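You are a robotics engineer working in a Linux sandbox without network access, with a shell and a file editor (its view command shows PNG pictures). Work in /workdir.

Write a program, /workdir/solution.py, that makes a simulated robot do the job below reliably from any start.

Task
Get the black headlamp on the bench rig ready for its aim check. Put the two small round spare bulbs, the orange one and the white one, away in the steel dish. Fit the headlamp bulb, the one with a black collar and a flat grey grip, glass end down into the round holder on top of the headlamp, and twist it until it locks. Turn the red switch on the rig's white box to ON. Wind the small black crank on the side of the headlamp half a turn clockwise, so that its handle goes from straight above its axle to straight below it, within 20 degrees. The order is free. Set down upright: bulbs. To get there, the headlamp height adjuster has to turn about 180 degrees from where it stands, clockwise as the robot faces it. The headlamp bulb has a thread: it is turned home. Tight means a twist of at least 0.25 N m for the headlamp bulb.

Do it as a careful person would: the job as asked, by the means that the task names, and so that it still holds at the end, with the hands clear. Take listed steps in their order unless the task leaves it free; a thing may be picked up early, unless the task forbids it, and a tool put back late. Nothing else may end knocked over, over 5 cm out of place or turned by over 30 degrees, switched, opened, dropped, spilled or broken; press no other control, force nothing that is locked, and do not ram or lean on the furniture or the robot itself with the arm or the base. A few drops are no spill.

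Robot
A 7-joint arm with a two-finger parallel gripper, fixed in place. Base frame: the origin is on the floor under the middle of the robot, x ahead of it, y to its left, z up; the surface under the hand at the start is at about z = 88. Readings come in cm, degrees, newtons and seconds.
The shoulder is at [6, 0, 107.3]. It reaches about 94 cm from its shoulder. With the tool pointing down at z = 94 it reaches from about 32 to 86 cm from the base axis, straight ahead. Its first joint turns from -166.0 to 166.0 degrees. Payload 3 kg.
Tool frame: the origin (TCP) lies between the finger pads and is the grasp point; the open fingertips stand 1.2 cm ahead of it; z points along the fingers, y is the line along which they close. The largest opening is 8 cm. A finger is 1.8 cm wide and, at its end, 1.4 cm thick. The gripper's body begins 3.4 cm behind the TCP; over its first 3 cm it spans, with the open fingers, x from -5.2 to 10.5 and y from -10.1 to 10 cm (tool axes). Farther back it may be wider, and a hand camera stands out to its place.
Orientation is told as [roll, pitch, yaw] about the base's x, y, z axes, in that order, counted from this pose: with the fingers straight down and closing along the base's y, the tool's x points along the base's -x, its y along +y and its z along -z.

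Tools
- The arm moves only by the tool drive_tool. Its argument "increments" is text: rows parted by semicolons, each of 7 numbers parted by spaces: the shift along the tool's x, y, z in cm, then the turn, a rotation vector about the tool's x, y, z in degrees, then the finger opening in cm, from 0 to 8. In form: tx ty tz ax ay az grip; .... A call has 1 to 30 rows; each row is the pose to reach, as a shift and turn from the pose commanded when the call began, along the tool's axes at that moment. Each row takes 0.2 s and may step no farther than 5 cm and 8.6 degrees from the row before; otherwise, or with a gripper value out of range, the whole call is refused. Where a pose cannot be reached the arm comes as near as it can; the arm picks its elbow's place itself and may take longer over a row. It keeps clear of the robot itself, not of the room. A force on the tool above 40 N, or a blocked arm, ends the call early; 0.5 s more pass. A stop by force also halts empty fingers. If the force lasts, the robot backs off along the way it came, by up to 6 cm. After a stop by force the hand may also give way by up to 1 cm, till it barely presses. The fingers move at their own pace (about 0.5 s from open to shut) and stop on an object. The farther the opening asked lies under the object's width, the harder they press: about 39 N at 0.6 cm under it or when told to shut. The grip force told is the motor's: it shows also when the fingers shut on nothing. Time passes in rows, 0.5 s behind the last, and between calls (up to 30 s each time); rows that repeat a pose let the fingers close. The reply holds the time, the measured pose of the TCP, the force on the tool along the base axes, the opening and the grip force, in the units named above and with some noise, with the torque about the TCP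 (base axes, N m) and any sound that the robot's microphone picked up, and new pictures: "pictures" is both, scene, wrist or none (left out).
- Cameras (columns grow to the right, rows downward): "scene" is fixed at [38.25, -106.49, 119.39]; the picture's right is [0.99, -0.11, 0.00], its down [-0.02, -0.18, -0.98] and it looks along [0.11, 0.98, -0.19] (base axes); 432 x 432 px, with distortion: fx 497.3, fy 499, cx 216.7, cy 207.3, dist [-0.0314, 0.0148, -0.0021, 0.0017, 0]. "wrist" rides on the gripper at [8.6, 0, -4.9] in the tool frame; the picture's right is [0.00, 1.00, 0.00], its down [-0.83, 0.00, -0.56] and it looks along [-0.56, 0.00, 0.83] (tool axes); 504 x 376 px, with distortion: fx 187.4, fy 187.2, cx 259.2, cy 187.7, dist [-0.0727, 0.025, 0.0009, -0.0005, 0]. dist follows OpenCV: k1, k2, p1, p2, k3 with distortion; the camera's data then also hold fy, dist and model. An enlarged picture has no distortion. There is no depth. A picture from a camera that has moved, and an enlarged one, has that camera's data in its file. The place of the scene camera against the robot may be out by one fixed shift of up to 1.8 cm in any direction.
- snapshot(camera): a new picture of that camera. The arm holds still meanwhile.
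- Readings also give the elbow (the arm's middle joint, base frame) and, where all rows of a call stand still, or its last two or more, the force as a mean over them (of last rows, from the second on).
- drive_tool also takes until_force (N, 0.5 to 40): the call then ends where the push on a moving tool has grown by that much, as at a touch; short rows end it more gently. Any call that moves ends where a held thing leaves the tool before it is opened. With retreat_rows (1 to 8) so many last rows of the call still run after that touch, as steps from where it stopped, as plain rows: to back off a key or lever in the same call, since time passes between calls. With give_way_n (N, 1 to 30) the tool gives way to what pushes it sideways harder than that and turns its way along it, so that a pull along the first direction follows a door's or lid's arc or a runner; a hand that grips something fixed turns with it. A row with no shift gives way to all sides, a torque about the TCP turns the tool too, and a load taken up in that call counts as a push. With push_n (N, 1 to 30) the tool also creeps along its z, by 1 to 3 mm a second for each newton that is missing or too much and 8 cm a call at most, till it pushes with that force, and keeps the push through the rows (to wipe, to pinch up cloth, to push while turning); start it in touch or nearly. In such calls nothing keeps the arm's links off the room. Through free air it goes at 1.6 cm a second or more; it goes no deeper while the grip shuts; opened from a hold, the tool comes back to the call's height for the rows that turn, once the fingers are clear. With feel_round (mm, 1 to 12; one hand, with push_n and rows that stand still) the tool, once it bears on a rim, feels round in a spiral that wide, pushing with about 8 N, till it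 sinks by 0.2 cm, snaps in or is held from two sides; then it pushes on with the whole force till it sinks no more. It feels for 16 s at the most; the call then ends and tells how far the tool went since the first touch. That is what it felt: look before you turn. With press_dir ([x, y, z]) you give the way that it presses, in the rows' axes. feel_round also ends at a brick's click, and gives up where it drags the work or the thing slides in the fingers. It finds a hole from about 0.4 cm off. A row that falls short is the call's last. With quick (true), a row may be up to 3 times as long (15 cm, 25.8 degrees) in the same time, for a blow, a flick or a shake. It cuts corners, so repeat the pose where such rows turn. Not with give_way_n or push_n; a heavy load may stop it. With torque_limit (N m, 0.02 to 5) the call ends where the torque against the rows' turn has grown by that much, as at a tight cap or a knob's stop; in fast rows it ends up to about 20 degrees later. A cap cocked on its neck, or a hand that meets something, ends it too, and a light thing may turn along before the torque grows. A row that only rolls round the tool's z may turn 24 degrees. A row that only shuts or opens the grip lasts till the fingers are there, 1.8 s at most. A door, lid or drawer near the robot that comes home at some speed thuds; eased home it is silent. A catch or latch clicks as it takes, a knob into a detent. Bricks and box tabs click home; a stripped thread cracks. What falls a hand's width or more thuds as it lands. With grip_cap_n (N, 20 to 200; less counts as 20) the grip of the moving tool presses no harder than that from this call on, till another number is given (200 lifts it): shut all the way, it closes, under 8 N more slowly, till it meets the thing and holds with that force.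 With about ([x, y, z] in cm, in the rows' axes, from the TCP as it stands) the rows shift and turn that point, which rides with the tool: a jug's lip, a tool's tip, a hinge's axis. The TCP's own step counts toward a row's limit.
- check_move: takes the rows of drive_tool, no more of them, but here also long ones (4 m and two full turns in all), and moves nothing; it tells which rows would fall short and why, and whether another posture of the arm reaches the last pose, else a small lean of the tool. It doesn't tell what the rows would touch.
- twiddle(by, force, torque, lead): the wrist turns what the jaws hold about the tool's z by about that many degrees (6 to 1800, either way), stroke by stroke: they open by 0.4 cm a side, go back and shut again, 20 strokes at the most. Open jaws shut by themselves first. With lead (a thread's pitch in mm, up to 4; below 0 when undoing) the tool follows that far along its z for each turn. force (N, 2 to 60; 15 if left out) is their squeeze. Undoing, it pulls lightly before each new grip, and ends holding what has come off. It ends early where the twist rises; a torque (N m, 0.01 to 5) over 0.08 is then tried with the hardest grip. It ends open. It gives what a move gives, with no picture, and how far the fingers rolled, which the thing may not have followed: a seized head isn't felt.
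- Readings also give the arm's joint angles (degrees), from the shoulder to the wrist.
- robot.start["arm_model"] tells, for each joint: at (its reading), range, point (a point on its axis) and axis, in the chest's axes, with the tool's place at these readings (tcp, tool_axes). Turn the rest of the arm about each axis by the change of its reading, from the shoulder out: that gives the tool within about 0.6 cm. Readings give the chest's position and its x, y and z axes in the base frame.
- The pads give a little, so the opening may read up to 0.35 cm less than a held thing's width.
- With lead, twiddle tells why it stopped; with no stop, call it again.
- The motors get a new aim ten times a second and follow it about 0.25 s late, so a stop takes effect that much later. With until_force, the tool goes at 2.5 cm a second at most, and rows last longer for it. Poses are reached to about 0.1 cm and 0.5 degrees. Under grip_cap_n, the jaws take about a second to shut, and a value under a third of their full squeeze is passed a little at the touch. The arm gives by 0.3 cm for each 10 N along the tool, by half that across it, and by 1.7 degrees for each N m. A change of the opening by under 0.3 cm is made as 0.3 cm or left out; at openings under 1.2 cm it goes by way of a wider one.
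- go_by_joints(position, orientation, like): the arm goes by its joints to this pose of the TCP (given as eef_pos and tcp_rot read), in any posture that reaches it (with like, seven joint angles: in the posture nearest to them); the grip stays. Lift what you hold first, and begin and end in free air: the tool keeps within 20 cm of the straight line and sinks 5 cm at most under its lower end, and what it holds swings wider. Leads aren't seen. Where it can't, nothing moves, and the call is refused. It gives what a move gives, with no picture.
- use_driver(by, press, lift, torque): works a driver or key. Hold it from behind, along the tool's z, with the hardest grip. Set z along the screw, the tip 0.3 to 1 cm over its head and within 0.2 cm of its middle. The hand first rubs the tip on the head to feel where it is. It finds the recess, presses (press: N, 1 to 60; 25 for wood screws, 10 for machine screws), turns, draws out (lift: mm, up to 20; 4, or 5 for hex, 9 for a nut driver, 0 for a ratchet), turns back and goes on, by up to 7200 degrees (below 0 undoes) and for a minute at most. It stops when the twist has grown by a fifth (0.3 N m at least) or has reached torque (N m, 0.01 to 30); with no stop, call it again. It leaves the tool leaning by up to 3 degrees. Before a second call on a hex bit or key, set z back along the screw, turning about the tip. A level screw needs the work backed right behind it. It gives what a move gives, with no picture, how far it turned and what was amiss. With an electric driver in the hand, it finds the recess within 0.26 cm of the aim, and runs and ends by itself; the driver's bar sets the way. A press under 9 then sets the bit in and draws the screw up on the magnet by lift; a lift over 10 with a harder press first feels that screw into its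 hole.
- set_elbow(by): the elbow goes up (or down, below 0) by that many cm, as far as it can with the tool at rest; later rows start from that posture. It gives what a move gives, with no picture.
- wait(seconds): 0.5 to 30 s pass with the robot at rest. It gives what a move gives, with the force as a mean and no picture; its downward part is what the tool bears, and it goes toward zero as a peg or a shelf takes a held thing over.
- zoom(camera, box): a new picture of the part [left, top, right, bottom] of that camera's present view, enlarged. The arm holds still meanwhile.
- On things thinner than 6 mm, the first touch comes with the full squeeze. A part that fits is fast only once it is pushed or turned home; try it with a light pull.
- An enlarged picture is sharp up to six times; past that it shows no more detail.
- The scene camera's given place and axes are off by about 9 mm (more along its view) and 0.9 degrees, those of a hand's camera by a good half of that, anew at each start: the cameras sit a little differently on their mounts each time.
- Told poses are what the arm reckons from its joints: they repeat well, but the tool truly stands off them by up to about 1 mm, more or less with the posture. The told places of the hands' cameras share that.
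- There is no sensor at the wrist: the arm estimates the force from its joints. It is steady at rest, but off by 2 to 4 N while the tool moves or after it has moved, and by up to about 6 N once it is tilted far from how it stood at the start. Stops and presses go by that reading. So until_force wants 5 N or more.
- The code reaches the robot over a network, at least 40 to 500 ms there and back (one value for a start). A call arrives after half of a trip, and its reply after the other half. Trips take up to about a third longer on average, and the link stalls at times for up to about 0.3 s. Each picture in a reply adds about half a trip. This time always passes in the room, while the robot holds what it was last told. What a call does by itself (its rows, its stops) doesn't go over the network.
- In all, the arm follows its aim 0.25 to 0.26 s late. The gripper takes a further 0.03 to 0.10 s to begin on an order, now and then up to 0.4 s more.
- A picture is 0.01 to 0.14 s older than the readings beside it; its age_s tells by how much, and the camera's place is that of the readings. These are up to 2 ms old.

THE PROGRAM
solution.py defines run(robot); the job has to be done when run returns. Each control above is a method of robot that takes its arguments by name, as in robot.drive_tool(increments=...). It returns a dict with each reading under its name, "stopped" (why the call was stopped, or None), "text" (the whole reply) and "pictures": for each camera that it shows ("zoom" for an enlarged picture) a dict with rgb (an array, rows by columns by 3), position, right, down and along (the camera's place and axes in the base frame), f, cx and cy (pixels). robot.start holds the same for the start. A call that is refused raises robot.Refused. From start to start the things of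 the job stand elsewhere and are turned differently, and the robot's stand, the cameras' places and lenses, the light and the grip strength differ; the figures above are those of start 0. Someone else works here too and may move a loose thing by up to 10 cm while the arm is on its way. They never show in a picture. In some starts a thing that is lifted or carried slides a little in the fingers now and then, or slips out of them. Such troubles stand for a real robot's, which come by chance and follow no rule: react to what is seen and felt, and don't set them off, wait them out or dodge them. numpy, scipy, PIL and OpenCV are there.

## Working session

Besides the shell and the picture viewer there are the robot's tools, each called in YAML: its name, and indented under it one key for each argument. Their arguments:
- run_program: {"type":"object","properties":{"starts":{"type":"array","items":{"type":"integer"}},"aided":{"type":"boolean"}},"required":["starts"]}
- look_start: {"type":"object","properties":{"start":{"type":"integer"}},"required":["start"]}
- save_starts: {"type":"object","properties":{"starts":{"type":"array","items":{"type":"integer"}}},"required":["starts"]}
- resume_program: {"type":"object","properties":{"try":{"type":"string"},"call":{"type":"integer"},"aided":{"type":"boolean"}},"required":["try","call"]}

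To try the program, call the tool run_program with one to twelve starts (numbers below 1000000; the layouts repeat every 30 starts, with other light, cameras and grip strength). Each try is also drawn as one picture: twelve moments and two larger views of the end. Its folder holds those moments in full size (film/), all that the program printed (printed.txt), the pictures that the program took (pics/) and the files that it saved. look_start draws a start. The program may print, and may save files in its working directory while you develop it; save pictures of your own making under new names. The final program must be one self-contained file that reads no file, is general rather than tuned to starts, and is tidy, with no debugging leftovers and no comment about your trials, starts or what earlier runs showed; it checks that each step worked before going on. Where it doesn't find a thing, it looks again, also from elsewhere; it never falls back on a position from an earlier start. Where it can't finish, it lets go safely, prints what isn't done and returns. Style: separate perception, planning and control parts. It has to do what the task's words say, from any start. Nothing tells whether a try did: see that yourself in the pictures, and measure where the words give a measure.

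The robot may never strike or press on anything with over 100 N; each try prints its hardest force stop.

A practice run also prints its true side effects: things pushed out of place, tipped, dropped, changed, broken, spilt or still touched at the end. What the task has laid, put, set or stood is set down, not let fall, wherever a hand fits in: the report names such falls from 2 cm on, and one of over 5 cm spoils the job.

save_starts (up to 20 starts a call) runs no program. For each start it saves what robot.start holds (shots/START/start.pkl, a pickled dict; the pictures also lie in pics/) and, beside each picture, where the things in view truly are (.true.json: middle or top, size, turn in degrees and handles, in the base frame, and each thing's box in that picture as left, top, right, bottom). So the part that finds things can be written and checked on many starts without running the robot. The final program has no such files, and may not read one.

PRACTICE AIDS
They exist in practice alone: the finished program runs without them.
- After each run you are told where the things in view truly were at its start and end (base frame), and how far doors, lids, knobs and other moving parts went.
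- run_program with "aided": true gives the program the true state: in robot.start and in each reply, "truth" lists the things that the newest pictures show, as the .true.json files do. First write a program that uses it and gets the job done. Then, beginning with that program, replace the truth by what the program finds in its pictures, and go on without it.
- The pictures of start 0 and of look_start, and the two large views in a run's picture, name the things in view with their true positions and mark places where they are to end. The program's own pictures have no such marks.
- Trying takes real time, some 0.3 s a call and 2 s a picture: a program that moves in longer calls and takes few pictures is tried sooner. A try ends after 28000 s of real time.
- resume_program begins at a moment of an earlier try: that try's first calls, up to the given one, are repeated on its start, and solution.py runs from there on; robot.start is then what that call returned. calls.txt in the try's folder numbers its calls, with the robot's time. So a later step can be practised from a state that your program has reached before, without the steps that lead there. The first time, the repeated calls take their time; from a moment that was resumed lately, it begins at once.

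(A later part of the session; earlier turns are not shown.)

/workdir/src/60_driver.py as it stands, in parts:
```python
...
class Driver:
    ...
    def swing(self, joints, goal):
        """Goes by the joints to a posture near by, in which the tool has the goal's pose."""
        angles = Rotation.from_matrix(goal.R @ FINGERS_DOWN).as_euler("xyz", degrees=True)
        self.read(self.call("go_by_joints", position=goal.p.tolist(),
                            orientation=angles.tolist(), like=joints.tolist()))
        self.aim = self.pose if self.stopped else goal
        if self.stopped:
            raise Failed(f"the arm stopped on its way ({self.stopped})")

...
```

View /tmp/m1.png

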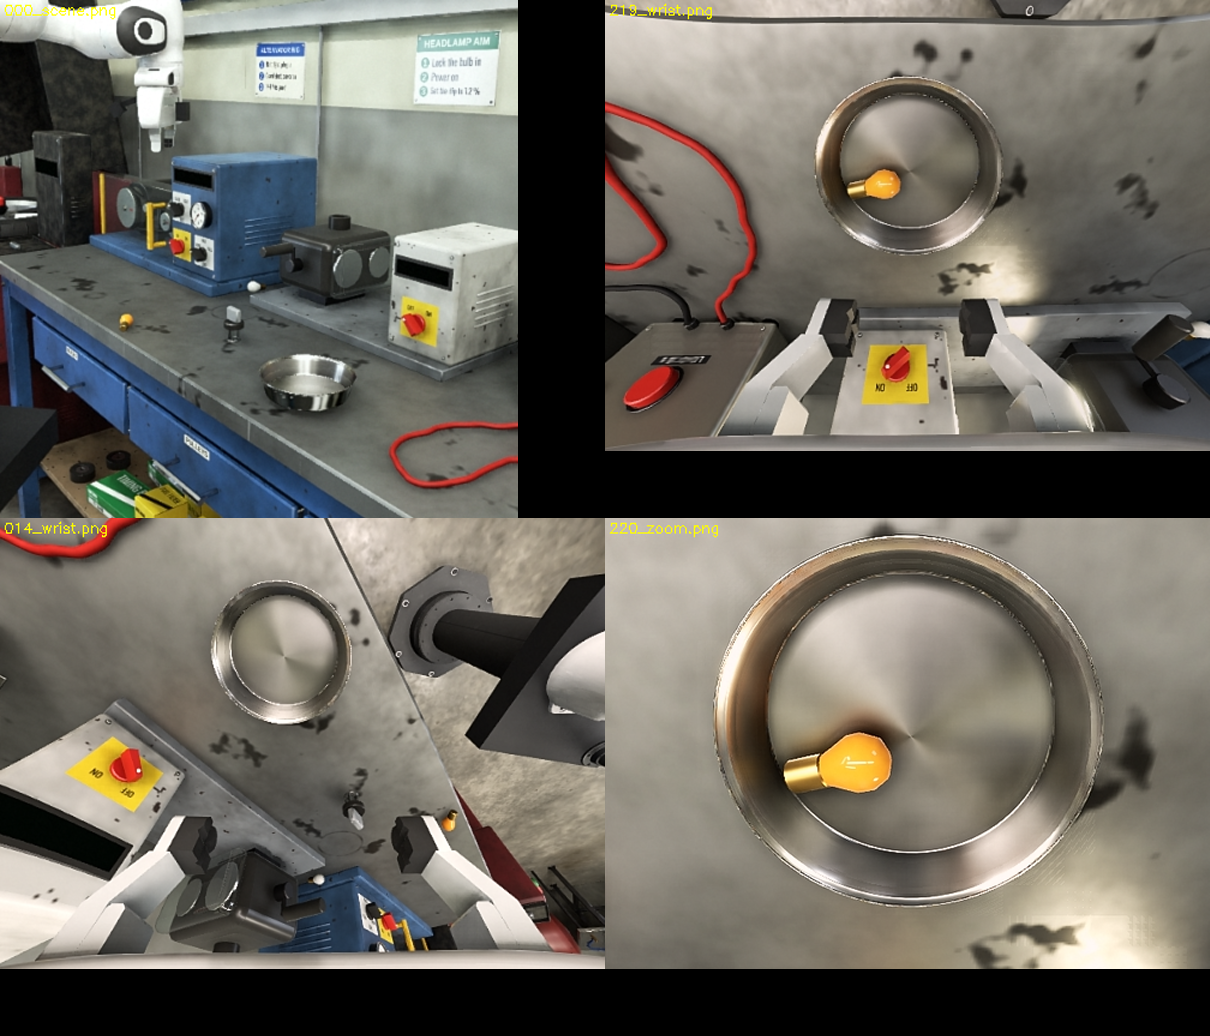

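```bash
cd /workdir && python3 dev/final.py && cmp solution.py dev/good_046.py && cmp solution.py runs/046_start230/solution.py && echo same
```

```text
unused: ['run']
unknown: set()
1952 lines; long: []
Nothing is done: drive_tool was refused ('smoke').
same
```

run_program:
  starts: [240,241,242,243,244,245,246,247,248,249]

```text
start 240: the program ran to its end; ended at 311 s after 192 calls; force stops 0; side effects: none; picture: runs/049_start240/film.png
truly, at the start (base frame, cm): indicator bulb middle [35.2, 2.7, 89.2], turned 111.0 degrees; steel parts dish middle [48.9, -34.2, 90.1], turned -159.0 degrees; brake light bulb middle [64.3, -1.9, 89.2], turned 85.0 degrees; headlamp bulb holder middle [82.0, -15.0, 106.4], turned 90.0 degrees; headlamp rig switch middle [66.7, -49.0, 96.0], turned to 0.0 degrees (shut 0.0, open 90.0); headlamp height adjuster middle [65.6, -16.0, 101.3], turned to -0.0 degrees (shut 0.0, open 360.0); belt tension knob middle [61.7, 19.0, 106.0], turned to -0.0 degrees (shut 0.0, open 90.0); alternator rig switch middle [61.7, 19.0, 97.0], turned to 0.0 degrees (shut 0.0, open 90.0); alternator load dial middle [61.7, 9.5, 97.0], turned to 0.0 degrees (shut 0.0, open 120.0); rig alternator pulley middle [70.0, 36.0, 99.5], turned to 0.0 degrees (shut 0.0, open 360.0); alternator side of the belt middle [69.5, 41.5, 102.6], turned to -0.0 degrees (shut 0.0, open 13.0); belt guard middle [66.0, 46.7, 102.3], turned to 0.0 degrees (shut 0.0, open 100.0); alternator plug middle [82.0, 36.0, 109.5], turned 90.0 degrees; belt jockey roller middle [70.7, 47.0, 100.6], slid to -0.0 (shut 0.0, open 2.5)
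truly, at the end (base frame, cm): indicator bulb middle [49.0, -30.9, 90.6], turned -92.0 degrees; steel parts dish middle [48.9, -34.2, 90.1], turned -159.0 degrees; brake light bulb middle [49.0, -37.4, 90.6], turned 44.0 degrees; headlamp bulb holder middle [82.0, -15.0, 106.4], turned 90.0 degrees; headlamp rig switch middle [66.7, -49.0, 96.0], turned to 90.0 degrees (shut 0.0, open 90.0); headlamp height adjuster middle [65.6, -16.0, 96.7], turned to 180.8 degrees (shut 0.0, open 360.0); headlamp bulb middle [82.0, -15.0, 108.4], turned 137.0 degrees; headlamp reflector middle [79.3, -24.4, 99.0], turned to 0.2 degrees (shut 0.0, open 360.0)
truly, parts that move: headlamp rig switch turns from 0 (shut) to 90 (open) degrees: 0 at the start, 0 to 90 on the way, 90 at the end; headlamp height adjuster turns from 0 (shut) to 360 (open) degrees: -0 at the start, -0.8 to 180.8 on the way, 180.8 at the end; belt tension knob turns from 0 (shut) to 90 (open) degrees: -0 at the start, -0 to -0 on the way, -0 at the end; alternator rig switch turns from 0 (shut) to 90 (open) degrees: 0 at the start, 0 to 0 on the way, 0 at the end; alternator load dial turns from 0 (shut) to 120 (open) degrees: 0 at the start, 0 to 0 on the way, 0 at the end; rig alternator pulley turns from 0 (shut) to 360 (open) degrees: 0 at the start, 0 to 0 on the way, 0 at the end; alternator side of the belt turns from 0 (shut) to 13 (open) degrees: -0 at the start, -0 to -0 on the way, -0 at the end; belt guard turns from 0 (shut) to 100 (open) degrees: 0 at the start, 0 to 0 on the way, 0 at the end
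The headlamp is ready for its aim check.

start 241: the program ran to its end; ended at 388 s after 205 calls; force stops 0; side effects: none; picture: runs/049_start241/film.png
truly, at the start (base frame, cm): indicator bulb middle [40.9, 39.0, 89.2], turned -50.0 degrees; steel parts dish middle [45.1, 22.5, 90.1], turned 0.0 degrees; brake light bulb middle [32.8, 59.4, 89.2], turned 20.0 degrees; headlamp bulb holder middle [50.9, 58.0, 106.4], turned 135.0 degrees; headlamp rig switch middle [64.1, 23.1, 96.0], turned to 0.0 degrees (shut 0.0, open 90.0); headlamp height adjuster middle [40.0, 45.7, 101.3], turned to -0.0 degrees (shut 0.0, open 360.0)
truly, at the end (base frame, cm): indicator bulb middle [48.1, 22.6, 90.6], turned -142.0 degrees; steel parts dish middle [45.1, 22.5, 90.1], turned 0.0 degrees; brake light bulb middle [36.3, 63.4, 89.2], turned 23.0 degrees; headlamp bulb holder middle [50.9, 58.0, 106.4], turned 135.0 degrees; headlamp rig switch middle [64.1, 23.1, 96.0], turned to 90.0 degrees (shut 0.0, open 90.0); headlamp height adjuster middle [40.0, 45.7, 96.7], turned to 181.5 degrees (shut 0.0, open 360.0); headlamp bulb middle [50.9, 58.0, 108.4], turned -175.0 degrees; headlamp reflector middle [55.6, 49.4, 99.0], turned to 0.2 degrees (shut 0.0, open 360.0)
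truly, parts that move: headlamp rig switch turns from 0 (shut) to 90 (open) degrees: 0 at the start, 0 to 90 on the way, 90 at the end; headlamp height adjuster turns from 0 (shut) to 360 (open) degrees: -0 at the start, -0.6 to 181.5 on the way, 181.5 at the end; belt tension knob turns from 0 (shut) to 90 (open) degrees: -0 at the start, -0 to -0 on the way, -0 at the end; alternator load dial turns from 0 (shut) to 120 (open) degrees: 0 at the start, 0 to 0 on the way, 0 at the end; headlamp reflector turns from 0 (shut) to 360 (open) degrees: -0 at the start, -0 to 0.2 on the way, 0.2 at the end; pulley drawer slides from 0 (shut) to 400 (open) mm: 0 at the start, 0 to 0 on the way, 0 at the end; alternator rig switch turns from 0 (shut) to 90 (open) degrees: 0 at the start, 0 to 0 on the way, 0 at the end; rig alternator pulley turns from 0 (shut) to 360 (open) degrees: 0 at the start, 0 to 0 on the way, 0 at the end
Trying to put the white bulb away: the hand has no room to draw the white bulb out.
Trying to put the white bulb away: the hand has no room to draw the white bulb out.
Trying to put the white bulb away: the hand has no room to draw the white bulb out.
Trying to put the white bulb away: the hand has no room to draw the white bulb out.
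Trying to put the white bulb away: the hand has no room to draw the white bulb out.
Trying to put the white bulb away: the hand has no room to draw the white bulb out.
Trying to put the white bulb away: the hand has no room to draw the white bulb out.
Trying to put the white bulb away: the hand has no room to draw the white bulb out.
Trying to put the white bulb away: the hand has no room to draw the white bulb out.
Not done: put the white bulb away.

start 242: the program ran to its end; ended at 342 s after 188 calls; force stops 0; side effects: none; picture: runs/049_start242/film.png
truly, at the start (base frame, cm): indicator bulb middle [35.1, 29.5, 89.2], turned -44.0 degrees; steel parts dish middle [53.6, 14.4, 90.1], turned 167.0 degrees; brake light bulb middle [15.6, 45.7, 89.2], turned 135.0 degrees; headlamp bulb holder middle [61.5, 54.4, 106.4], turned 135.0 degrees; headlamp rig switch middle [74.7, 19.6, 96.0], turned to 0.0 degrees (shut 0.0, open 90.0); headlamp height adjuster middle [50.6, 42.1, 101.3], turned to -0.0 degrees (shut 0.0, open 360.0); belt tension knob middle [23.1, 64.1, 106.0], turned to -0.0 degrees (shut 0.0, open 90.0); alternator load dial middle [29.8, 57.4, 97.0], turned to 0.0 degrees (shut 0.0, open 120.0); alternator rig switch middle [23.1, 64.1, 97.0], turned to 0.0 degrees (shut 0.0, open 90.0)
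truly, at the end (base frame, cm): indicator bulb middle [50.4, 14.6, 90.6], turned 0.0 degrees; steel parts dish middle [53.6, 14.4, 90.1], turned 167.0 degrees; brake light bulb middle [56.9, 14.6, 90.6], turned 179.0 degrees; headlamp bulb holder middle [61.5, 54.4, 106.4], turned 135.0 degrees; headlamp rig switch middle [74.7, 19.6, 96.0], turned to 90.0 degrees (shut 0.0, open 90.0); headlamp height adjuster middle [50.6, 42.1, 96.7], turned to 180.0 degrees (shut 0.0, open 360.0); headlamp bulb middle [61.5, 54.4, 108.4], turned -175.0 degrees; headlamp reflector middle [66.2, 45.9, 99.0], turned to 0.2 degrees (shut 0.0, open 360.0)
truly, parts that move: headlamp rig switch turns from 0 (shut) to 90 (open) degrees: 0 at the start, 0 to 90 on the way, 90 at the end; headlamp height adjuster turns from 0 (shut) to 360 (open) degrees: -0 at the start, -0.2 to 180 on the way, 180 at the end; belt tension knob turns from 0 (shut) to 90 (open) degrees: -0 at the start, -0 to -0 on the way, -0 at the end; alternator load dial turns from 0 (shut) to 120 (open) degrees: 0 at the start, 0 to 0 on the way, 0 at the end; alternator rig switch turns from 0 (shut) to 90 (open) degrees: 0 at the start, 0 to 0 on the way, 0 at the end; headlamp reflector turns from 0 (shut) to 360 (open) degrees: -0 at the start, -0 to 0.2 on the way, 0.2 at the end; pulley drawer slides from 0 (shut) to 400 (open) mm: 0 at the start, 0 to 0 on the way, 0 at the end; belt guard turns from 0 (shut) to 100 (open) degrees: 0 at the start, 0 to 0 on the way, 0 at the end
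The headlamp is ready for its aim check.

start 243: the program ran to its end; ended at 395 s after 234 calls; force stops 0; side effects: none; picture: runs/049_start243/film.png
truly, at the start (base frame, cm): indicator bulb middle [18.2, 47.7, 89.2], turned 59.0 degrees; steel parts dish middle [53.2, 16.8, 90.1], turned 47.0 degrees; brake light bulb middle [32.0, 42.1, 89.2], turned 89.0 degrees; headlamp bulb holder middle [65.1, 50.9, 106.4], turned 135.0 degrees; headlamp rig switch middle [78.3, 16.0, 96.0], turned to 0.0 degrees (shut 0.0, open 90.0); headlamp height adjuster middle [54.2, 38.6, 101.3], turned to -0.0 degrees (shut 0.0, open 360.0); headlamp bulb middle [46.0, 24.7, 91.1], turned -45.0 degrees; alternator load dial middle [33.4, 53.9, 97.0], turned to 0.0 degrees (shut 0.0, open 120.0); belt tension knob middle [26.7, 60.6, 106.0], turned to -0.0 degrees (shut 0.0, open 90.0)
truly, at the end (base frame, cm): indicator bulb middle [56.2, 18.3, 90.6], turned -151.0 degrees; steel parts dish middle [53.2, 16.8, 90.1], turned 47.0 degrees; brake light bulb middle [50.5, 15.4, 90.6], turned 29.0 degrees; headlamp bulb holder middle [65.1, 50.9, 106.4], turned 135.0 degrees; headlamp rig switch middle [78.3, 16.1, 96.0], turned to 90.0 degrees (shut 0.0, open 90.0); headlamp height adjuster middle [54.1, 38.6, 96.7], turned to 180.4 degrees (shut 0.0, open 360.0); headlamp bulb middle [65.1, 50.9, 108.4], turned -178.0 degrees; headlamp reflector middle [69.8, 42.3, 99.0], turned to 0.2 degrees (shut 0.0, open 360.0)
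truly, parts that move: headlamp rig switch turns from 0 (shut) to 90 (open) degrees: 0 at the start, 0 to 90 on the way, 90 at the end; headlamp height adjuster turns from 0 (shut) to 360 (open) degrees: -0 at the start, -0.4 to 180.4 on the way, 180.4 at the end; alternator load dial turns from 0 (shut) to 120 (open) degrees: 0 at the start, 0 to 0 on the way, 0 at the end; belt tension knob turns from 0 (shut) to 90 (open) degrees: -0 at the start, -0 to -0 on the way, -0 at the end; headlamp reflector turns from 0 (shut) to 360 (open) degrees: -0 at the start, -0 to 0.2 on the way, 0.2 at the end; battery load tester load 10 s button slides from 0 (shut) to 6 (open) mm: -0 at the start, -0 to -0 on the way, -0 at the end; pulley drawer slides from 0 (shut) to 400 (open) mm: 0 at the start, 0 to 0 on the way, 0 at the end; alternator rig switch turns from 0 (shut) to 90 (open) degrees: 0 at the start, 0 to 0 on the way, 0 at the end
The headlamp is ready for its aim check.

start 244: the program ran to its end; ended at 292 s after 186 calls; force stops 0; side effects: none; picture: runs/049_start244/film.png
truly, at the start (base frame, cm): indicator bulb middle [40.9, -17.1, 89.2], turned 132.0 degrees; steel parts dish middle [41.6, -35.3, 90.1], turned -179.0 degrees; brake light bulb middle [41.0, 24.9, 89.2], turned 30.0 degrees; headlamp bulb holder middle [82.0, -5.0, 106.4], turned 90.0 degrees; headlamp rig switch middle [66.7, -39.0, 96.0], turned to 0.0 degrees (shut 0.0, open 90.0); headlamp height adjuster middle [65.6, -6.0, 101.3], turned to -0.0 degrees (shut 0.0, open 360.0)
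truly, at the end (base frame, cm): indicator bulb middle [41.5, -31.9, 90.6], turned -91.0 degrees; steel parts dish middle [41.6, -35.3, 90.1], turned -179.0 degrees; brake light bulb middle [43.2, -38.1, 90.6], turned 119.0 degrees; headlamp bulb holder middle [82.0, -5.0, 106.4], turned 90.0 degrees; headlamp rig switch middle [66.7, -39.0, 96.0], turned to 90.0 degrees (shut 0.0, open 90.0); headlamp height adjuster middle [65.6, -6.0, 96.7], turned to 180.6 degrees (shut 0.0, open 360.0); headlamp bulb middle [82.0, -5.0, 108.4], turned 140.0 degrees; headlamp reflector middle [79.3, -14.4, 99.0], turned to 0.2 degrees (shut 0.0, open 360.0)
truly, parts that move: headlamp rig switch turns from 0 (shut) to 90 (open) degrees: 0 at the start, 0 to 90 on the way, 90 at the end; headlamp height adjuster turns from 0 (shut) to 360 (open) degrees: -0 at the start, -0.6 to 180.6 on the way, 180.6 at the end; headlamp reflector turns from 0 (shut) to 360 (open) degrees: -0 at the start, -0 to 0.2 on the way, 0.2 at the end; battery load tester load 10 s button slides from 0 (shut) to 6 (open) mm: -0 at the start, -0 to -0 on the way, -0 at the end; pulley drawer slides from 0 (shut) to 400 (open) mm: 0 at the start, 0 to 0 on the way, 0 at the end; alternator load dial turns from 0 (shut) to 120 (open) degrees: 0 at the start, 0 to 0 on the way, 0 at the end; belt tension knob turns from 0 (shut) to 90 (open) degrees: -0 at the start, -0 to -0 on the way, -0 at the end; alternator rig switch turns from 0 (shut) to 90 (open) degrees: 0 at the start, 0 to 0 on the way, 0 at the end
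The headlamp is ready for its aim check.

start 245: the program ran to its end; ended at 370 s after 227 calls; force stops 0; side effects: none; picture: runs/049_start245/film.png
truly, at the start (base frame, cm): indicator bulb middle [31.8, 69.3, 89.2], turned -168.0 degrees; steel parts dish middle [32.7, 17.7, 90.1], turned 88.0 degrees; brake light bulb middle [53.6, 66.5, 89.2], turned 101.0 degrees; headlamp bulb holder middle [72.0, 50.0, 106.4], turned 90.0 degrees; headlamp rig switch middle [56.7, 16.0, 96.0], turned to 0.0 degrees (shut 0.0, open 90.0); headlamp height adjuster middle [55.6, 49.0, 101.3], turned to -0.0 degrees (shut 0.0, open 360.0); headlamp bulb middle [40.0, 45.0, 91.1], turned -90.0 degrees; headlamp reflector middle [69.3, 40.6, 99.0], turned to -0.0 degrees (shut 0.0, open 360.0)
truly, at the end (base frame, cm): indicator bulb middle [35.6, 19.4, 90.6], turned -152.0 degrees; steel parts dish middle [32.7, 17.7, 90.1], turned 89.0 degrees; brake light bulb middle [29.5, 17.9, 90.6], turned -3.0 degrees; headlamp bulb holder middle [72.0, 50.0, 106.4], turned 90.0 degrees; headlamp rig switch middle [56.7, 16.0, 96.0], turned to 90.0 degrees (shut 0.0, open 90.0); headlamp height adjuster middle [55.6, 49.1, 96.7], turned to 182.2 degrees (shut 0.0, open 360.0); headlamp bulb middle [72.0, 50.0, 108.4], turned 161.0 degrees; headlamp reflector middle [69.3, 40.6, 99.0], turned to 0.2 degrees (shut 0.0, open 360.0)
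truly, parts that move: headlamp rig switch turns from 0 (shut) to 90 (open) degrees: 0 at the start, 0 to 90 on the way, 90 at the end; headlamp height adjuster turns from 0 (shut) to 360 (open) degrees: -0 at the start, -0.6 to 182.2 on the way, 182.2 at the end; headlamp reflector turns from 0 (shut) to 360 (open) degrees: -0 at the start, -0 to 0.2 on the way, 0.2 at the end; battery load tester load 10 s button slides from 0 (shut) to 6 (open) mm: -0 at the start, -0 to -0 on the way, -0 at the end; pulley drawer slides from 0 (shut) to 400 (open) mm: 0 at the start, 0 to 0 on the way, 0 at the end; alternator load dial turns from 0 (shut) to 120 (open) degrees: 0 at the start, 0 to 0 on the way, 0 at the end; alternator rig switch turns from 0 (shut) to 90 (open) degrees: 0 at the start, 0 to 0 on the way, 0 at the end; belt tension knob turns from 0 (shut) to 90 (open) degrees: -0 at the start, -0 to -0 on the way, -0 at the end
The headlamp is ready for its aim check.

start 246: the program ran to its end; ended at 287 s after 187 calls; force stops 0; side effects: none; picture: runs/049_start246/film.png
truly, at the start (base frame, cm): indicator bulb middle [43.7, -13.5, 89.2], turned -70.0 degrees; steel parts dish middle [57.0, -28.2, 90.1], turned 164.0 degrees; brake light bulb middle [50.8, 13.0, 89.2], turned 90.0 degrees; headlamp bulb holder middle [82.0, -5.0, 106.4], turned 90.0 degrees; headlamp rig switch middle [66.7, -39.0, 96.0], turned to 0.0 degrees (shut 0.0, open 90.0); headlamp height adjuster middle [65.6, -6.0, 101.3], turned to -0.0 degrees (shut 0.0, open 360.0); headlamp bulb middle [50.0, -10.0, 91.1], turned -90.0 degrees
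truly, at the end (base frame, cm): indicator bulb middle [53.9, -28.2, 90.6], turned -1.0 degrees; steel parts dish middle [57.0, -28.2, 90.1], turned 164.0 degrees; brake light bulb middle [60.0, -28.1, 90.6], turned 178.0 degrees; headlamp bulb holder middle [82.0, -5.0, 106.4], turned 90.0 degrees; headlamp rig switch middle [66.7, -39.0, 96.0], turned to 90.0 degrees (shut 0.0, open 90.0); headlamp height adjuster middle [65.6, -6.0, 96.7], turned to 180.6 degrees (shut 0.0, open 360.0); headlamp bulb middle [82.0, -5.0, 108.4], turned 140.0 degrees; headlamp reflector middle [79.3, -14.4, 99.0], turned to 0.2 degrees (shut 0.0, open 360.0)
truly, parts that move: headlamp rig switch turns from 0 (shut) to 90 (open) degrees: 0 at the start, 0 to 90 on the way, 90 at the end; headlamp height adjuster turns from 0 (shut) to 360 (open) degrees: -0 at the start, -0.6 to 180.6 on the way, 180.6 at the end; headlamp reflector turns from 0 (shut) to 360 (open) degrees: -0 at the start, -0 to 0.2 on the way, 0.2 at the end; battery load tester load 10 s button slides from 0 (shut) to 6 (open) mm: -0 at the start, -0 to -0 on the way, -0 at the end; pulley drawer slides from 0 (shut) to 400 (open) mm: 0 at the start, 0 to 0 on the way, 0 at the end; alternator load dial turns from 0 (shut) to 120 (open) degrees: 0 at the start, 0 to 0 on the way, 0 at the end; belt tension knob turns from 0 (shut) to 90 (open) degrees: -0 at the start, -0 to -0 on the way, -0 at the end; alternator rig switch turns from 0 (shut) to 90 (open) degrees: 0 at the start, 0 to 0 on the way, 0 at the end
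The headlamp is ready for its aim check.

start 247: the program ran to its end; ended at 402 s after 200 calls; force stops 0; side effects: none; picture: runs/049_start247/film.png
truly, at the start (base frame, cm): indicator bulb middle [27.4, 31.0, 89.2], turned 95.0 degrees; steel parts dish middle [64.6, 5.0, 90.1], turned -106.0 degrees; brake light bulb middle [49.9, 60.4, 89.2], turned -136.0 degrees; headlamp bulb holder middle [68.6, 54.4, 106.4], turned 135.0 degrees; headlamp rig switch middle [81.8, 19.6, 96.0], turned to 0.0 degrees (shut 0.0, open 90.0); headlamp height adjuster middle [57.7, 42.1, 101.3], turned to -0.0 degrees (shut 0.0, open 360.0); headlamp bulb middle [49.5, 28.3, 91.1], turned -45.0 degrees; alternator load dial middle [36.9, 57.4, 97.0], turned to 0.0 degrees (shut 0.0, open 120.0)
truly, at the end (base frame, cm): indicator bulb middle [67.8, 5.0, 90.6], turned 179.0 degrees; steel parts dish middle [64.6, 5.0, 90.1], turned -106.0 degrees; brake light bulb middle [49.9, 60.4, 89.2], turned -136.0 degrees; headlamp bulb holder middle [68.6, 54.4, 106.4], turned 135.0 degrees; headlamp rig switch middle [81.8, 19.6, 96.0], turned to 90.0 degrees (shut 0.0, open 90.0); headlamp height adjuster middle [57.7, 42.1, 96.7], turned to 180.1 degrees (shut 0.0, open 360.0); headlamp bulb middle [68.6, 54.4, 108.4], turned -178.0 degrees; headlamp reflector middle [73.3, 45.9, 99.0], turned to 0.2 degrees (shut 0.0, open 360.0)
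truly, parts that move: headlamp rig switch turns from 0 (shut) to 90 (open) degrees: 0 at the start, 0 to 90 on the way, 90 at the end; headlamp height adjuster turns from 0 (shut) to 360 (open) degrees: -0 at the start, -0 to 180.1 on the way, 180.1 at the end; alternator load dial turns from 0 (shut) to 120 (open) degrees: 0 at the start, 0 to 0 on the way, 0 at the end; headlamp reflector turns from 0 (shut) to 360 (open) degrees: -0 at the start, -0 to 0.2 on the way, 0.2 at the end; battery load tester load 10 s button slides from 0 (shut) to 6 (open) mm: -0 at the start, -0 to -0 on the way, -0 at the end; pulley drawer slides from 0 (shut) to 400 (open) mm: 0 at the start, 0 to 0 on the way, 0 at the end; belt tension knob turns from 0 (shut) to 90 (open) degrees: -0 at the start, -0 to -0 on the way, -0 at the end; alternator rig switch turns from 0 (shut) to 90 (open) degrees: 0 at the start, 0 to 0 on the way, 0 at the end
Trying to put the white bulb away: the hand has no room to draw the white bulb out.
Trying to put the white bulb away: the hand has no room to draw the white bulb out.
Trying to put the white bulb away: the hand has no room to draw the white bulb out.
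Trying to put the white bulb away: the hand has no room to draw the white bulb out.
Trying to put the white bulb away: the hand has no room to draw the white bulb out.
Trying to put the white bulb away: the hand has no room to draw the white bulb out.
Trying to put the white bulb away: the hand has no room to draw the white bulb out.
Trying to put the white bulb away: the hand has no room to draw the white bulb out.
Trying to put the white bulb away: the hand has no room to draw the white bulb out.
Not done: put the white bulb away.

start 248: the program ran to its end; ended at 337 s after 195 calls; force stops 0; side effects: none; picture: runs/049_start248/film.png
truly, at the start (base frame, cm): indicator bulb middle [16.8, 37.0, 89.2], turned -60.0 degrees; steel parts dish middle [53.5, 22.3, 90.1], turned 49.0 degrees; brake light bulb middle [30.4, 53.3, 89.2], turned 25.0 degrees; headlamp bulb holder middle [58.0, 58.0, 106.4], turned 135.0 degrees; headlamp rig switch middle [71.2, 23.1, 96.0], turned to 0.0 degrees (shut 0.0, open 90.0); headlamp height adjuster middle [47.1, 45.7, 101.3], turned to -0.0 degrees (shut 0.0, open 360.0); belt tension knob middle [19.6, 67.7, 106.0], turned to -0.0 degrees (shut 0.0, open 90.0); alternator load dial middle [26.3, 60.9, 97.0], turned to 0.0 degrees (shut 0.0, open 120.0); alternator rig switch middle [19.6, 67.7, 97.0], turned to 0.0 degrees (shut 0.0, open 90.0)
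truly, at the end (base frame, cm): indicator bulb middle [51.0, 23.8, 90.6], turned -32.0 degrees; steel parts dish middle [53.5, 22.3, 90.1], turned 49.0 degrees; brake light bulb middle [55.0, 20.9, 90.6], turned -109.0 degrees; headlamp bulb holder middle [58.0, 58.0, 106.4], turned 135.0 degrees; headlamp rig switch middle [71.2, 23.1, 96.0], turned to 90.0 degrees (shut 0.0, open 90.0); headlamp height adjuster middle [47.0, 45.7, 96.7], turned to 181.4 degrees (shut 0.0, open 360.0); headlamp bulb middle [58.0, 58.0, 108.4], turned -175.0 degrees; headlamp reflector middle [62.7, 49.4, 99.0], turned to 0.2 degrees (shut 0.0, open 360.0)
truly, parts that move: headlamp rig switch turns from 0 (shut) to 90 (open) degrees: 0 at the start, 0 to 90 on the way, 90 at the end; headlamp height adjuster turns from 0 (shut) to 360 (open) degrees: -0 at the start, -1.2 to 181.4 on the way, 181.4 at the end; belt tension knob turns from 0 (shut) to 90 (open) degrees: -0 at the start, -0 to -0 on the way, -0 at the end; alternator load dial turns from 0 (shut) to 120 (open) degrees: 0 at the start, 0 to 0 on the way, 0 at the end; alternator rig switch turns from 0 (shut) to 90 (open) degrees: 0 at the start, 0 to 0 on the way, 0 at the end; headlamp reflector turns from 0 (shut) to 360 (open) degrees: -0 at the start, -0 to 0.2 on the way, 0.2 at the end; battery load tester load 10 s button slides from 0 (shut) to 6 (open) mm: -0 at the start, -0 to -0 on the way, -0 at the end; pulley drawer slides from 0 (shut) to 400 (open) mm: 0 at the start, 0 to 0 on the way, 0 at the end
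The headlamp is ready for its aim check.

start 249: the program ran to its end; ended at 419 s after 260 calls; force stops 0; side effects: none; picture: runs/049_start249/film.png
truly, at the start (base frame, cm): indicator bulb middle [16.3, 40.9, 89.2], turned 5.0 degrees; steel parts dish middle [63.0, 17.9, 90.1], turned -66.0 degrees; brake light bulb middle [29.2, 50.1, 89.2], turned -169.0 degrees; headlamp bulb holder middle [65.1, 50.9, 106.4], turned 135.0 degrees; headlamp rig switch middle [78.3, 16.0, 96.0], turned to 0.0 degrees (shut 0.0, open 90.0); headlamp height adjuster middle [54.2, 38.6, 101.3], turned to -0.0 degrees (shut 0.0, open 360.0); headlamp bulb middle [46.0, 24.7, 91.1], turned -45.0 degrees
truly, at the end (base frame, cm): indicator bulb middle [65.5, 19.4, 90.6], turned -152.0 degrees; steel parts dish middle [63.0, 17.9, 90.1], turned -66.0 degrees; brake light bulb middle [60.4, 16.3, 90.6], turned 28.0 degrees; headlamp bulb holder middle [65.1, 50.9, 106.4], turned 135.0 degrees; headlamp rig switch middle [78.3, 16.1, 96.0], turned to 90.0 degrees (shut 0.0, open 90.0); headlamp height adjuster middle [54.2, 38.6, 96.7], turned to 180.4 degrees (shut 0.0, open 360.0); headlamp bulb middle [65.1, 50.9, 108.4], turned -175.0 degrees; headlamp reflector middle [69.8, 42.3, 99.0], turned to 0.2 degrees (shut 0.0, open 360.0)
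truly, parts that move: headlamp rig switch turns from 0 (shut) to 90 (open) degrees: 0 at the start, 0 to 90 on the way, 90 at the end; headlamp height adjuster turns from 0 (shut) to 360 (open) degrees: -0 at the start, -1.2 to 180.4 on the way, 180.4 at the end; belt tension knob turns from 0 (shut) to 90 (open) degrees: -0 at the start, -0 to -0 on the way, -0 at the end; alternator load dial turns from 0 (shut) to 120 (open) degrees: 0 at the start, 0 to 0 on the way, 0 at the end; headlamp reflector turns from 0 (shut) to 360 (open) degrees: -0 at the start, -0 to 0.2 on the way, 0.2 at the end; battery load tester load 10 s button slides from 0 (shut) to 6 (open) mm: -0 at the start, -0 to -0 on the way, -0 at the end; pulley drawer slides from 0 (shut) to 400 (open) mm: 0 at the start, 0 to 0 on the way, 0 at the end; alternator rig switch turns from 0 (shut) to 90 (open) degrees: 0 at the start, 0 to 0 on the way, 0 at the end
Trying to fit the headlamp bulb: the headlamp bulb slipped out of the fingers.
Trying to put the white bulb away: the hand met something on its way in.
The headlamp is ready for its aim check.
```

```bash
cd /workdir && ls runs/049_start241/pics | grep png | tr '\n' ' '; awk '$1>=88 && $1<=135' runs/049_start241/calls.txt | sed 's/go_by_joints/J/; s/drive_tool/D/; s/ s / /' | tr '\n' ';'
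```

```text
000_scene.png 000_wrist.png 002_wrist.png 005_wrist.png 007_wrist.png 010_wrist.png 013_wrist.png 017_wrist.png 019_wrist.png 023_wrist.png 027_wrist.png 030_wrist.png 034_wrist.png 038_wrist.png 040_zoom.png 044_zoom.png 049_zoom.png 053_zoom.png 064_zoom.png 093_zoom.png 104_zoom.png 105_wrist.png 106_zoom.png 107_zoom.png 108_zoom.png 116_zoom.png 117_wrist.png 118_zoom.png 119_zoom.png 125_zoom.png 136_zoom.png 137_wrist.png 138_zoom.png 139_zoom.png 142_zoom.png 144_zoom.png 146_zoom.png 151_zoom.png 176_zoom.png 180_zoom.png 218_zoom.png 222_zoom.png 224_zoom.png 226_zoom.png 228_zoom.png 230_zoom.png 233_zoom.png 236_zoom.png 237_wrist.png 238_zoom.png 239_zoom.png 88 165.3 D;89 166.6 D;90 168.0 D;91 169.6 D;92 171.2 J;93 172.7 J;94 173.1 zoom;95 173.6 snapshot;96 174.6 zoom;97 175.2 zoom;98 180.3 J;99 182.2 J;100 183.7 J;101 185.3 D;102 185.7 zoom;103 187.1 D;104 192.7 D;105 195.7 D;106 202.6 D;107 205.6 D;108 207.3 D;109 209.5 J;110 211.8 J;111 212.1 zoom;112 212.6 snapshot;113 213.6 zoom;114 214.1 zoom;115 217.0 J;116 217.3 zoom;117 220.6 J;118 220.9 zoom;119 224.4 J;120 224.8 zoom;121 227.0 J;122 229.0 J;123 230.9 J;124 231.2 zoom;125 234.3 J;126 236.0 J;127 237.8 J;128 240.0 J;129 241.7 J;130 244.0 D;131 247.0 D;132 249.7 D;133 250.9 D;134 255.5 D;135 257.4 D;
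```

```bash
cd /workdir && ls runs | tail -15 && ls runs/049_start241 && ls runs/049_start241/pics | tail -50 && cat runs/049_start241/printed.txt | tail -30 && cmp solution.py dev/good_046.py && echo same
```

```text
046_start237
046_start238
046_start239
047_start236
048_start236
049_start240
049_start241
049_start242
049_start243
049_start244
049_start245
049_start246
049_start247
049_start248
049_start249
calls.txt
film
film.png
pics
printed.txt
solution.py
117_wrist.json
117_wrist.png
118_zoom.json
118_zoom.png
119_zoom.json
119_zoom.png
125_zoom.json
125_zoom.png
136_zoom.json
136_zoom.png
137_wrist.json
137_wrist.png
138_zoom.json
138_zoom.png
139_zoom.json
139_zoom.png
142_zoom.json
142_zoom.png
144_zoom.json
144_zoom.png
146_zoom.json
146_zoom.png
151_zoom.json
151_zoom.png
176_zoom.json
176_zoom.png
180_zoom.json
180_zoom.png
218_zoom.json
218_zoom.png
222_zoom.json
222_zoom.png
224_zoom.json
224_zoom.png
226_zoom.json
226_zoom.png
228_zoom.json
228_zoom.png
230_zoom.json
230_zoom.png
233_zoom.json
233_zoom.png
236_zoom.json
236_zoom.png
237_wrist.json
237_wrist.png
238_zoom.json
238_zoom.png
239_zoom.json
239_zoom.png
Trying to put the white bulb away: the hand has no room to draw the white bulb out.
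Trying to put the white bulb away: the hand has no room to draw the white bulb out.
Trying to put the white bulb away: the hand has no room to draw the white bulb out.
Trying to put the white bulb away: the hand has no room to draw the white bulb out.
Trying to put the white bulb away: the hand has no room to draw the white bulb out.
Trying to put the white bulb away: the hand has no room to draw the white bulb out.
Trying to put the white bulb away: the hand has no room to draw the white bulb out.
Trying to put the white bulb away: the hand has no room to draw the white bulb out.
Trying to put the white bulb away: the hand has no room to draw the white bulb out.
Not done: put the white bulb away.
same
```

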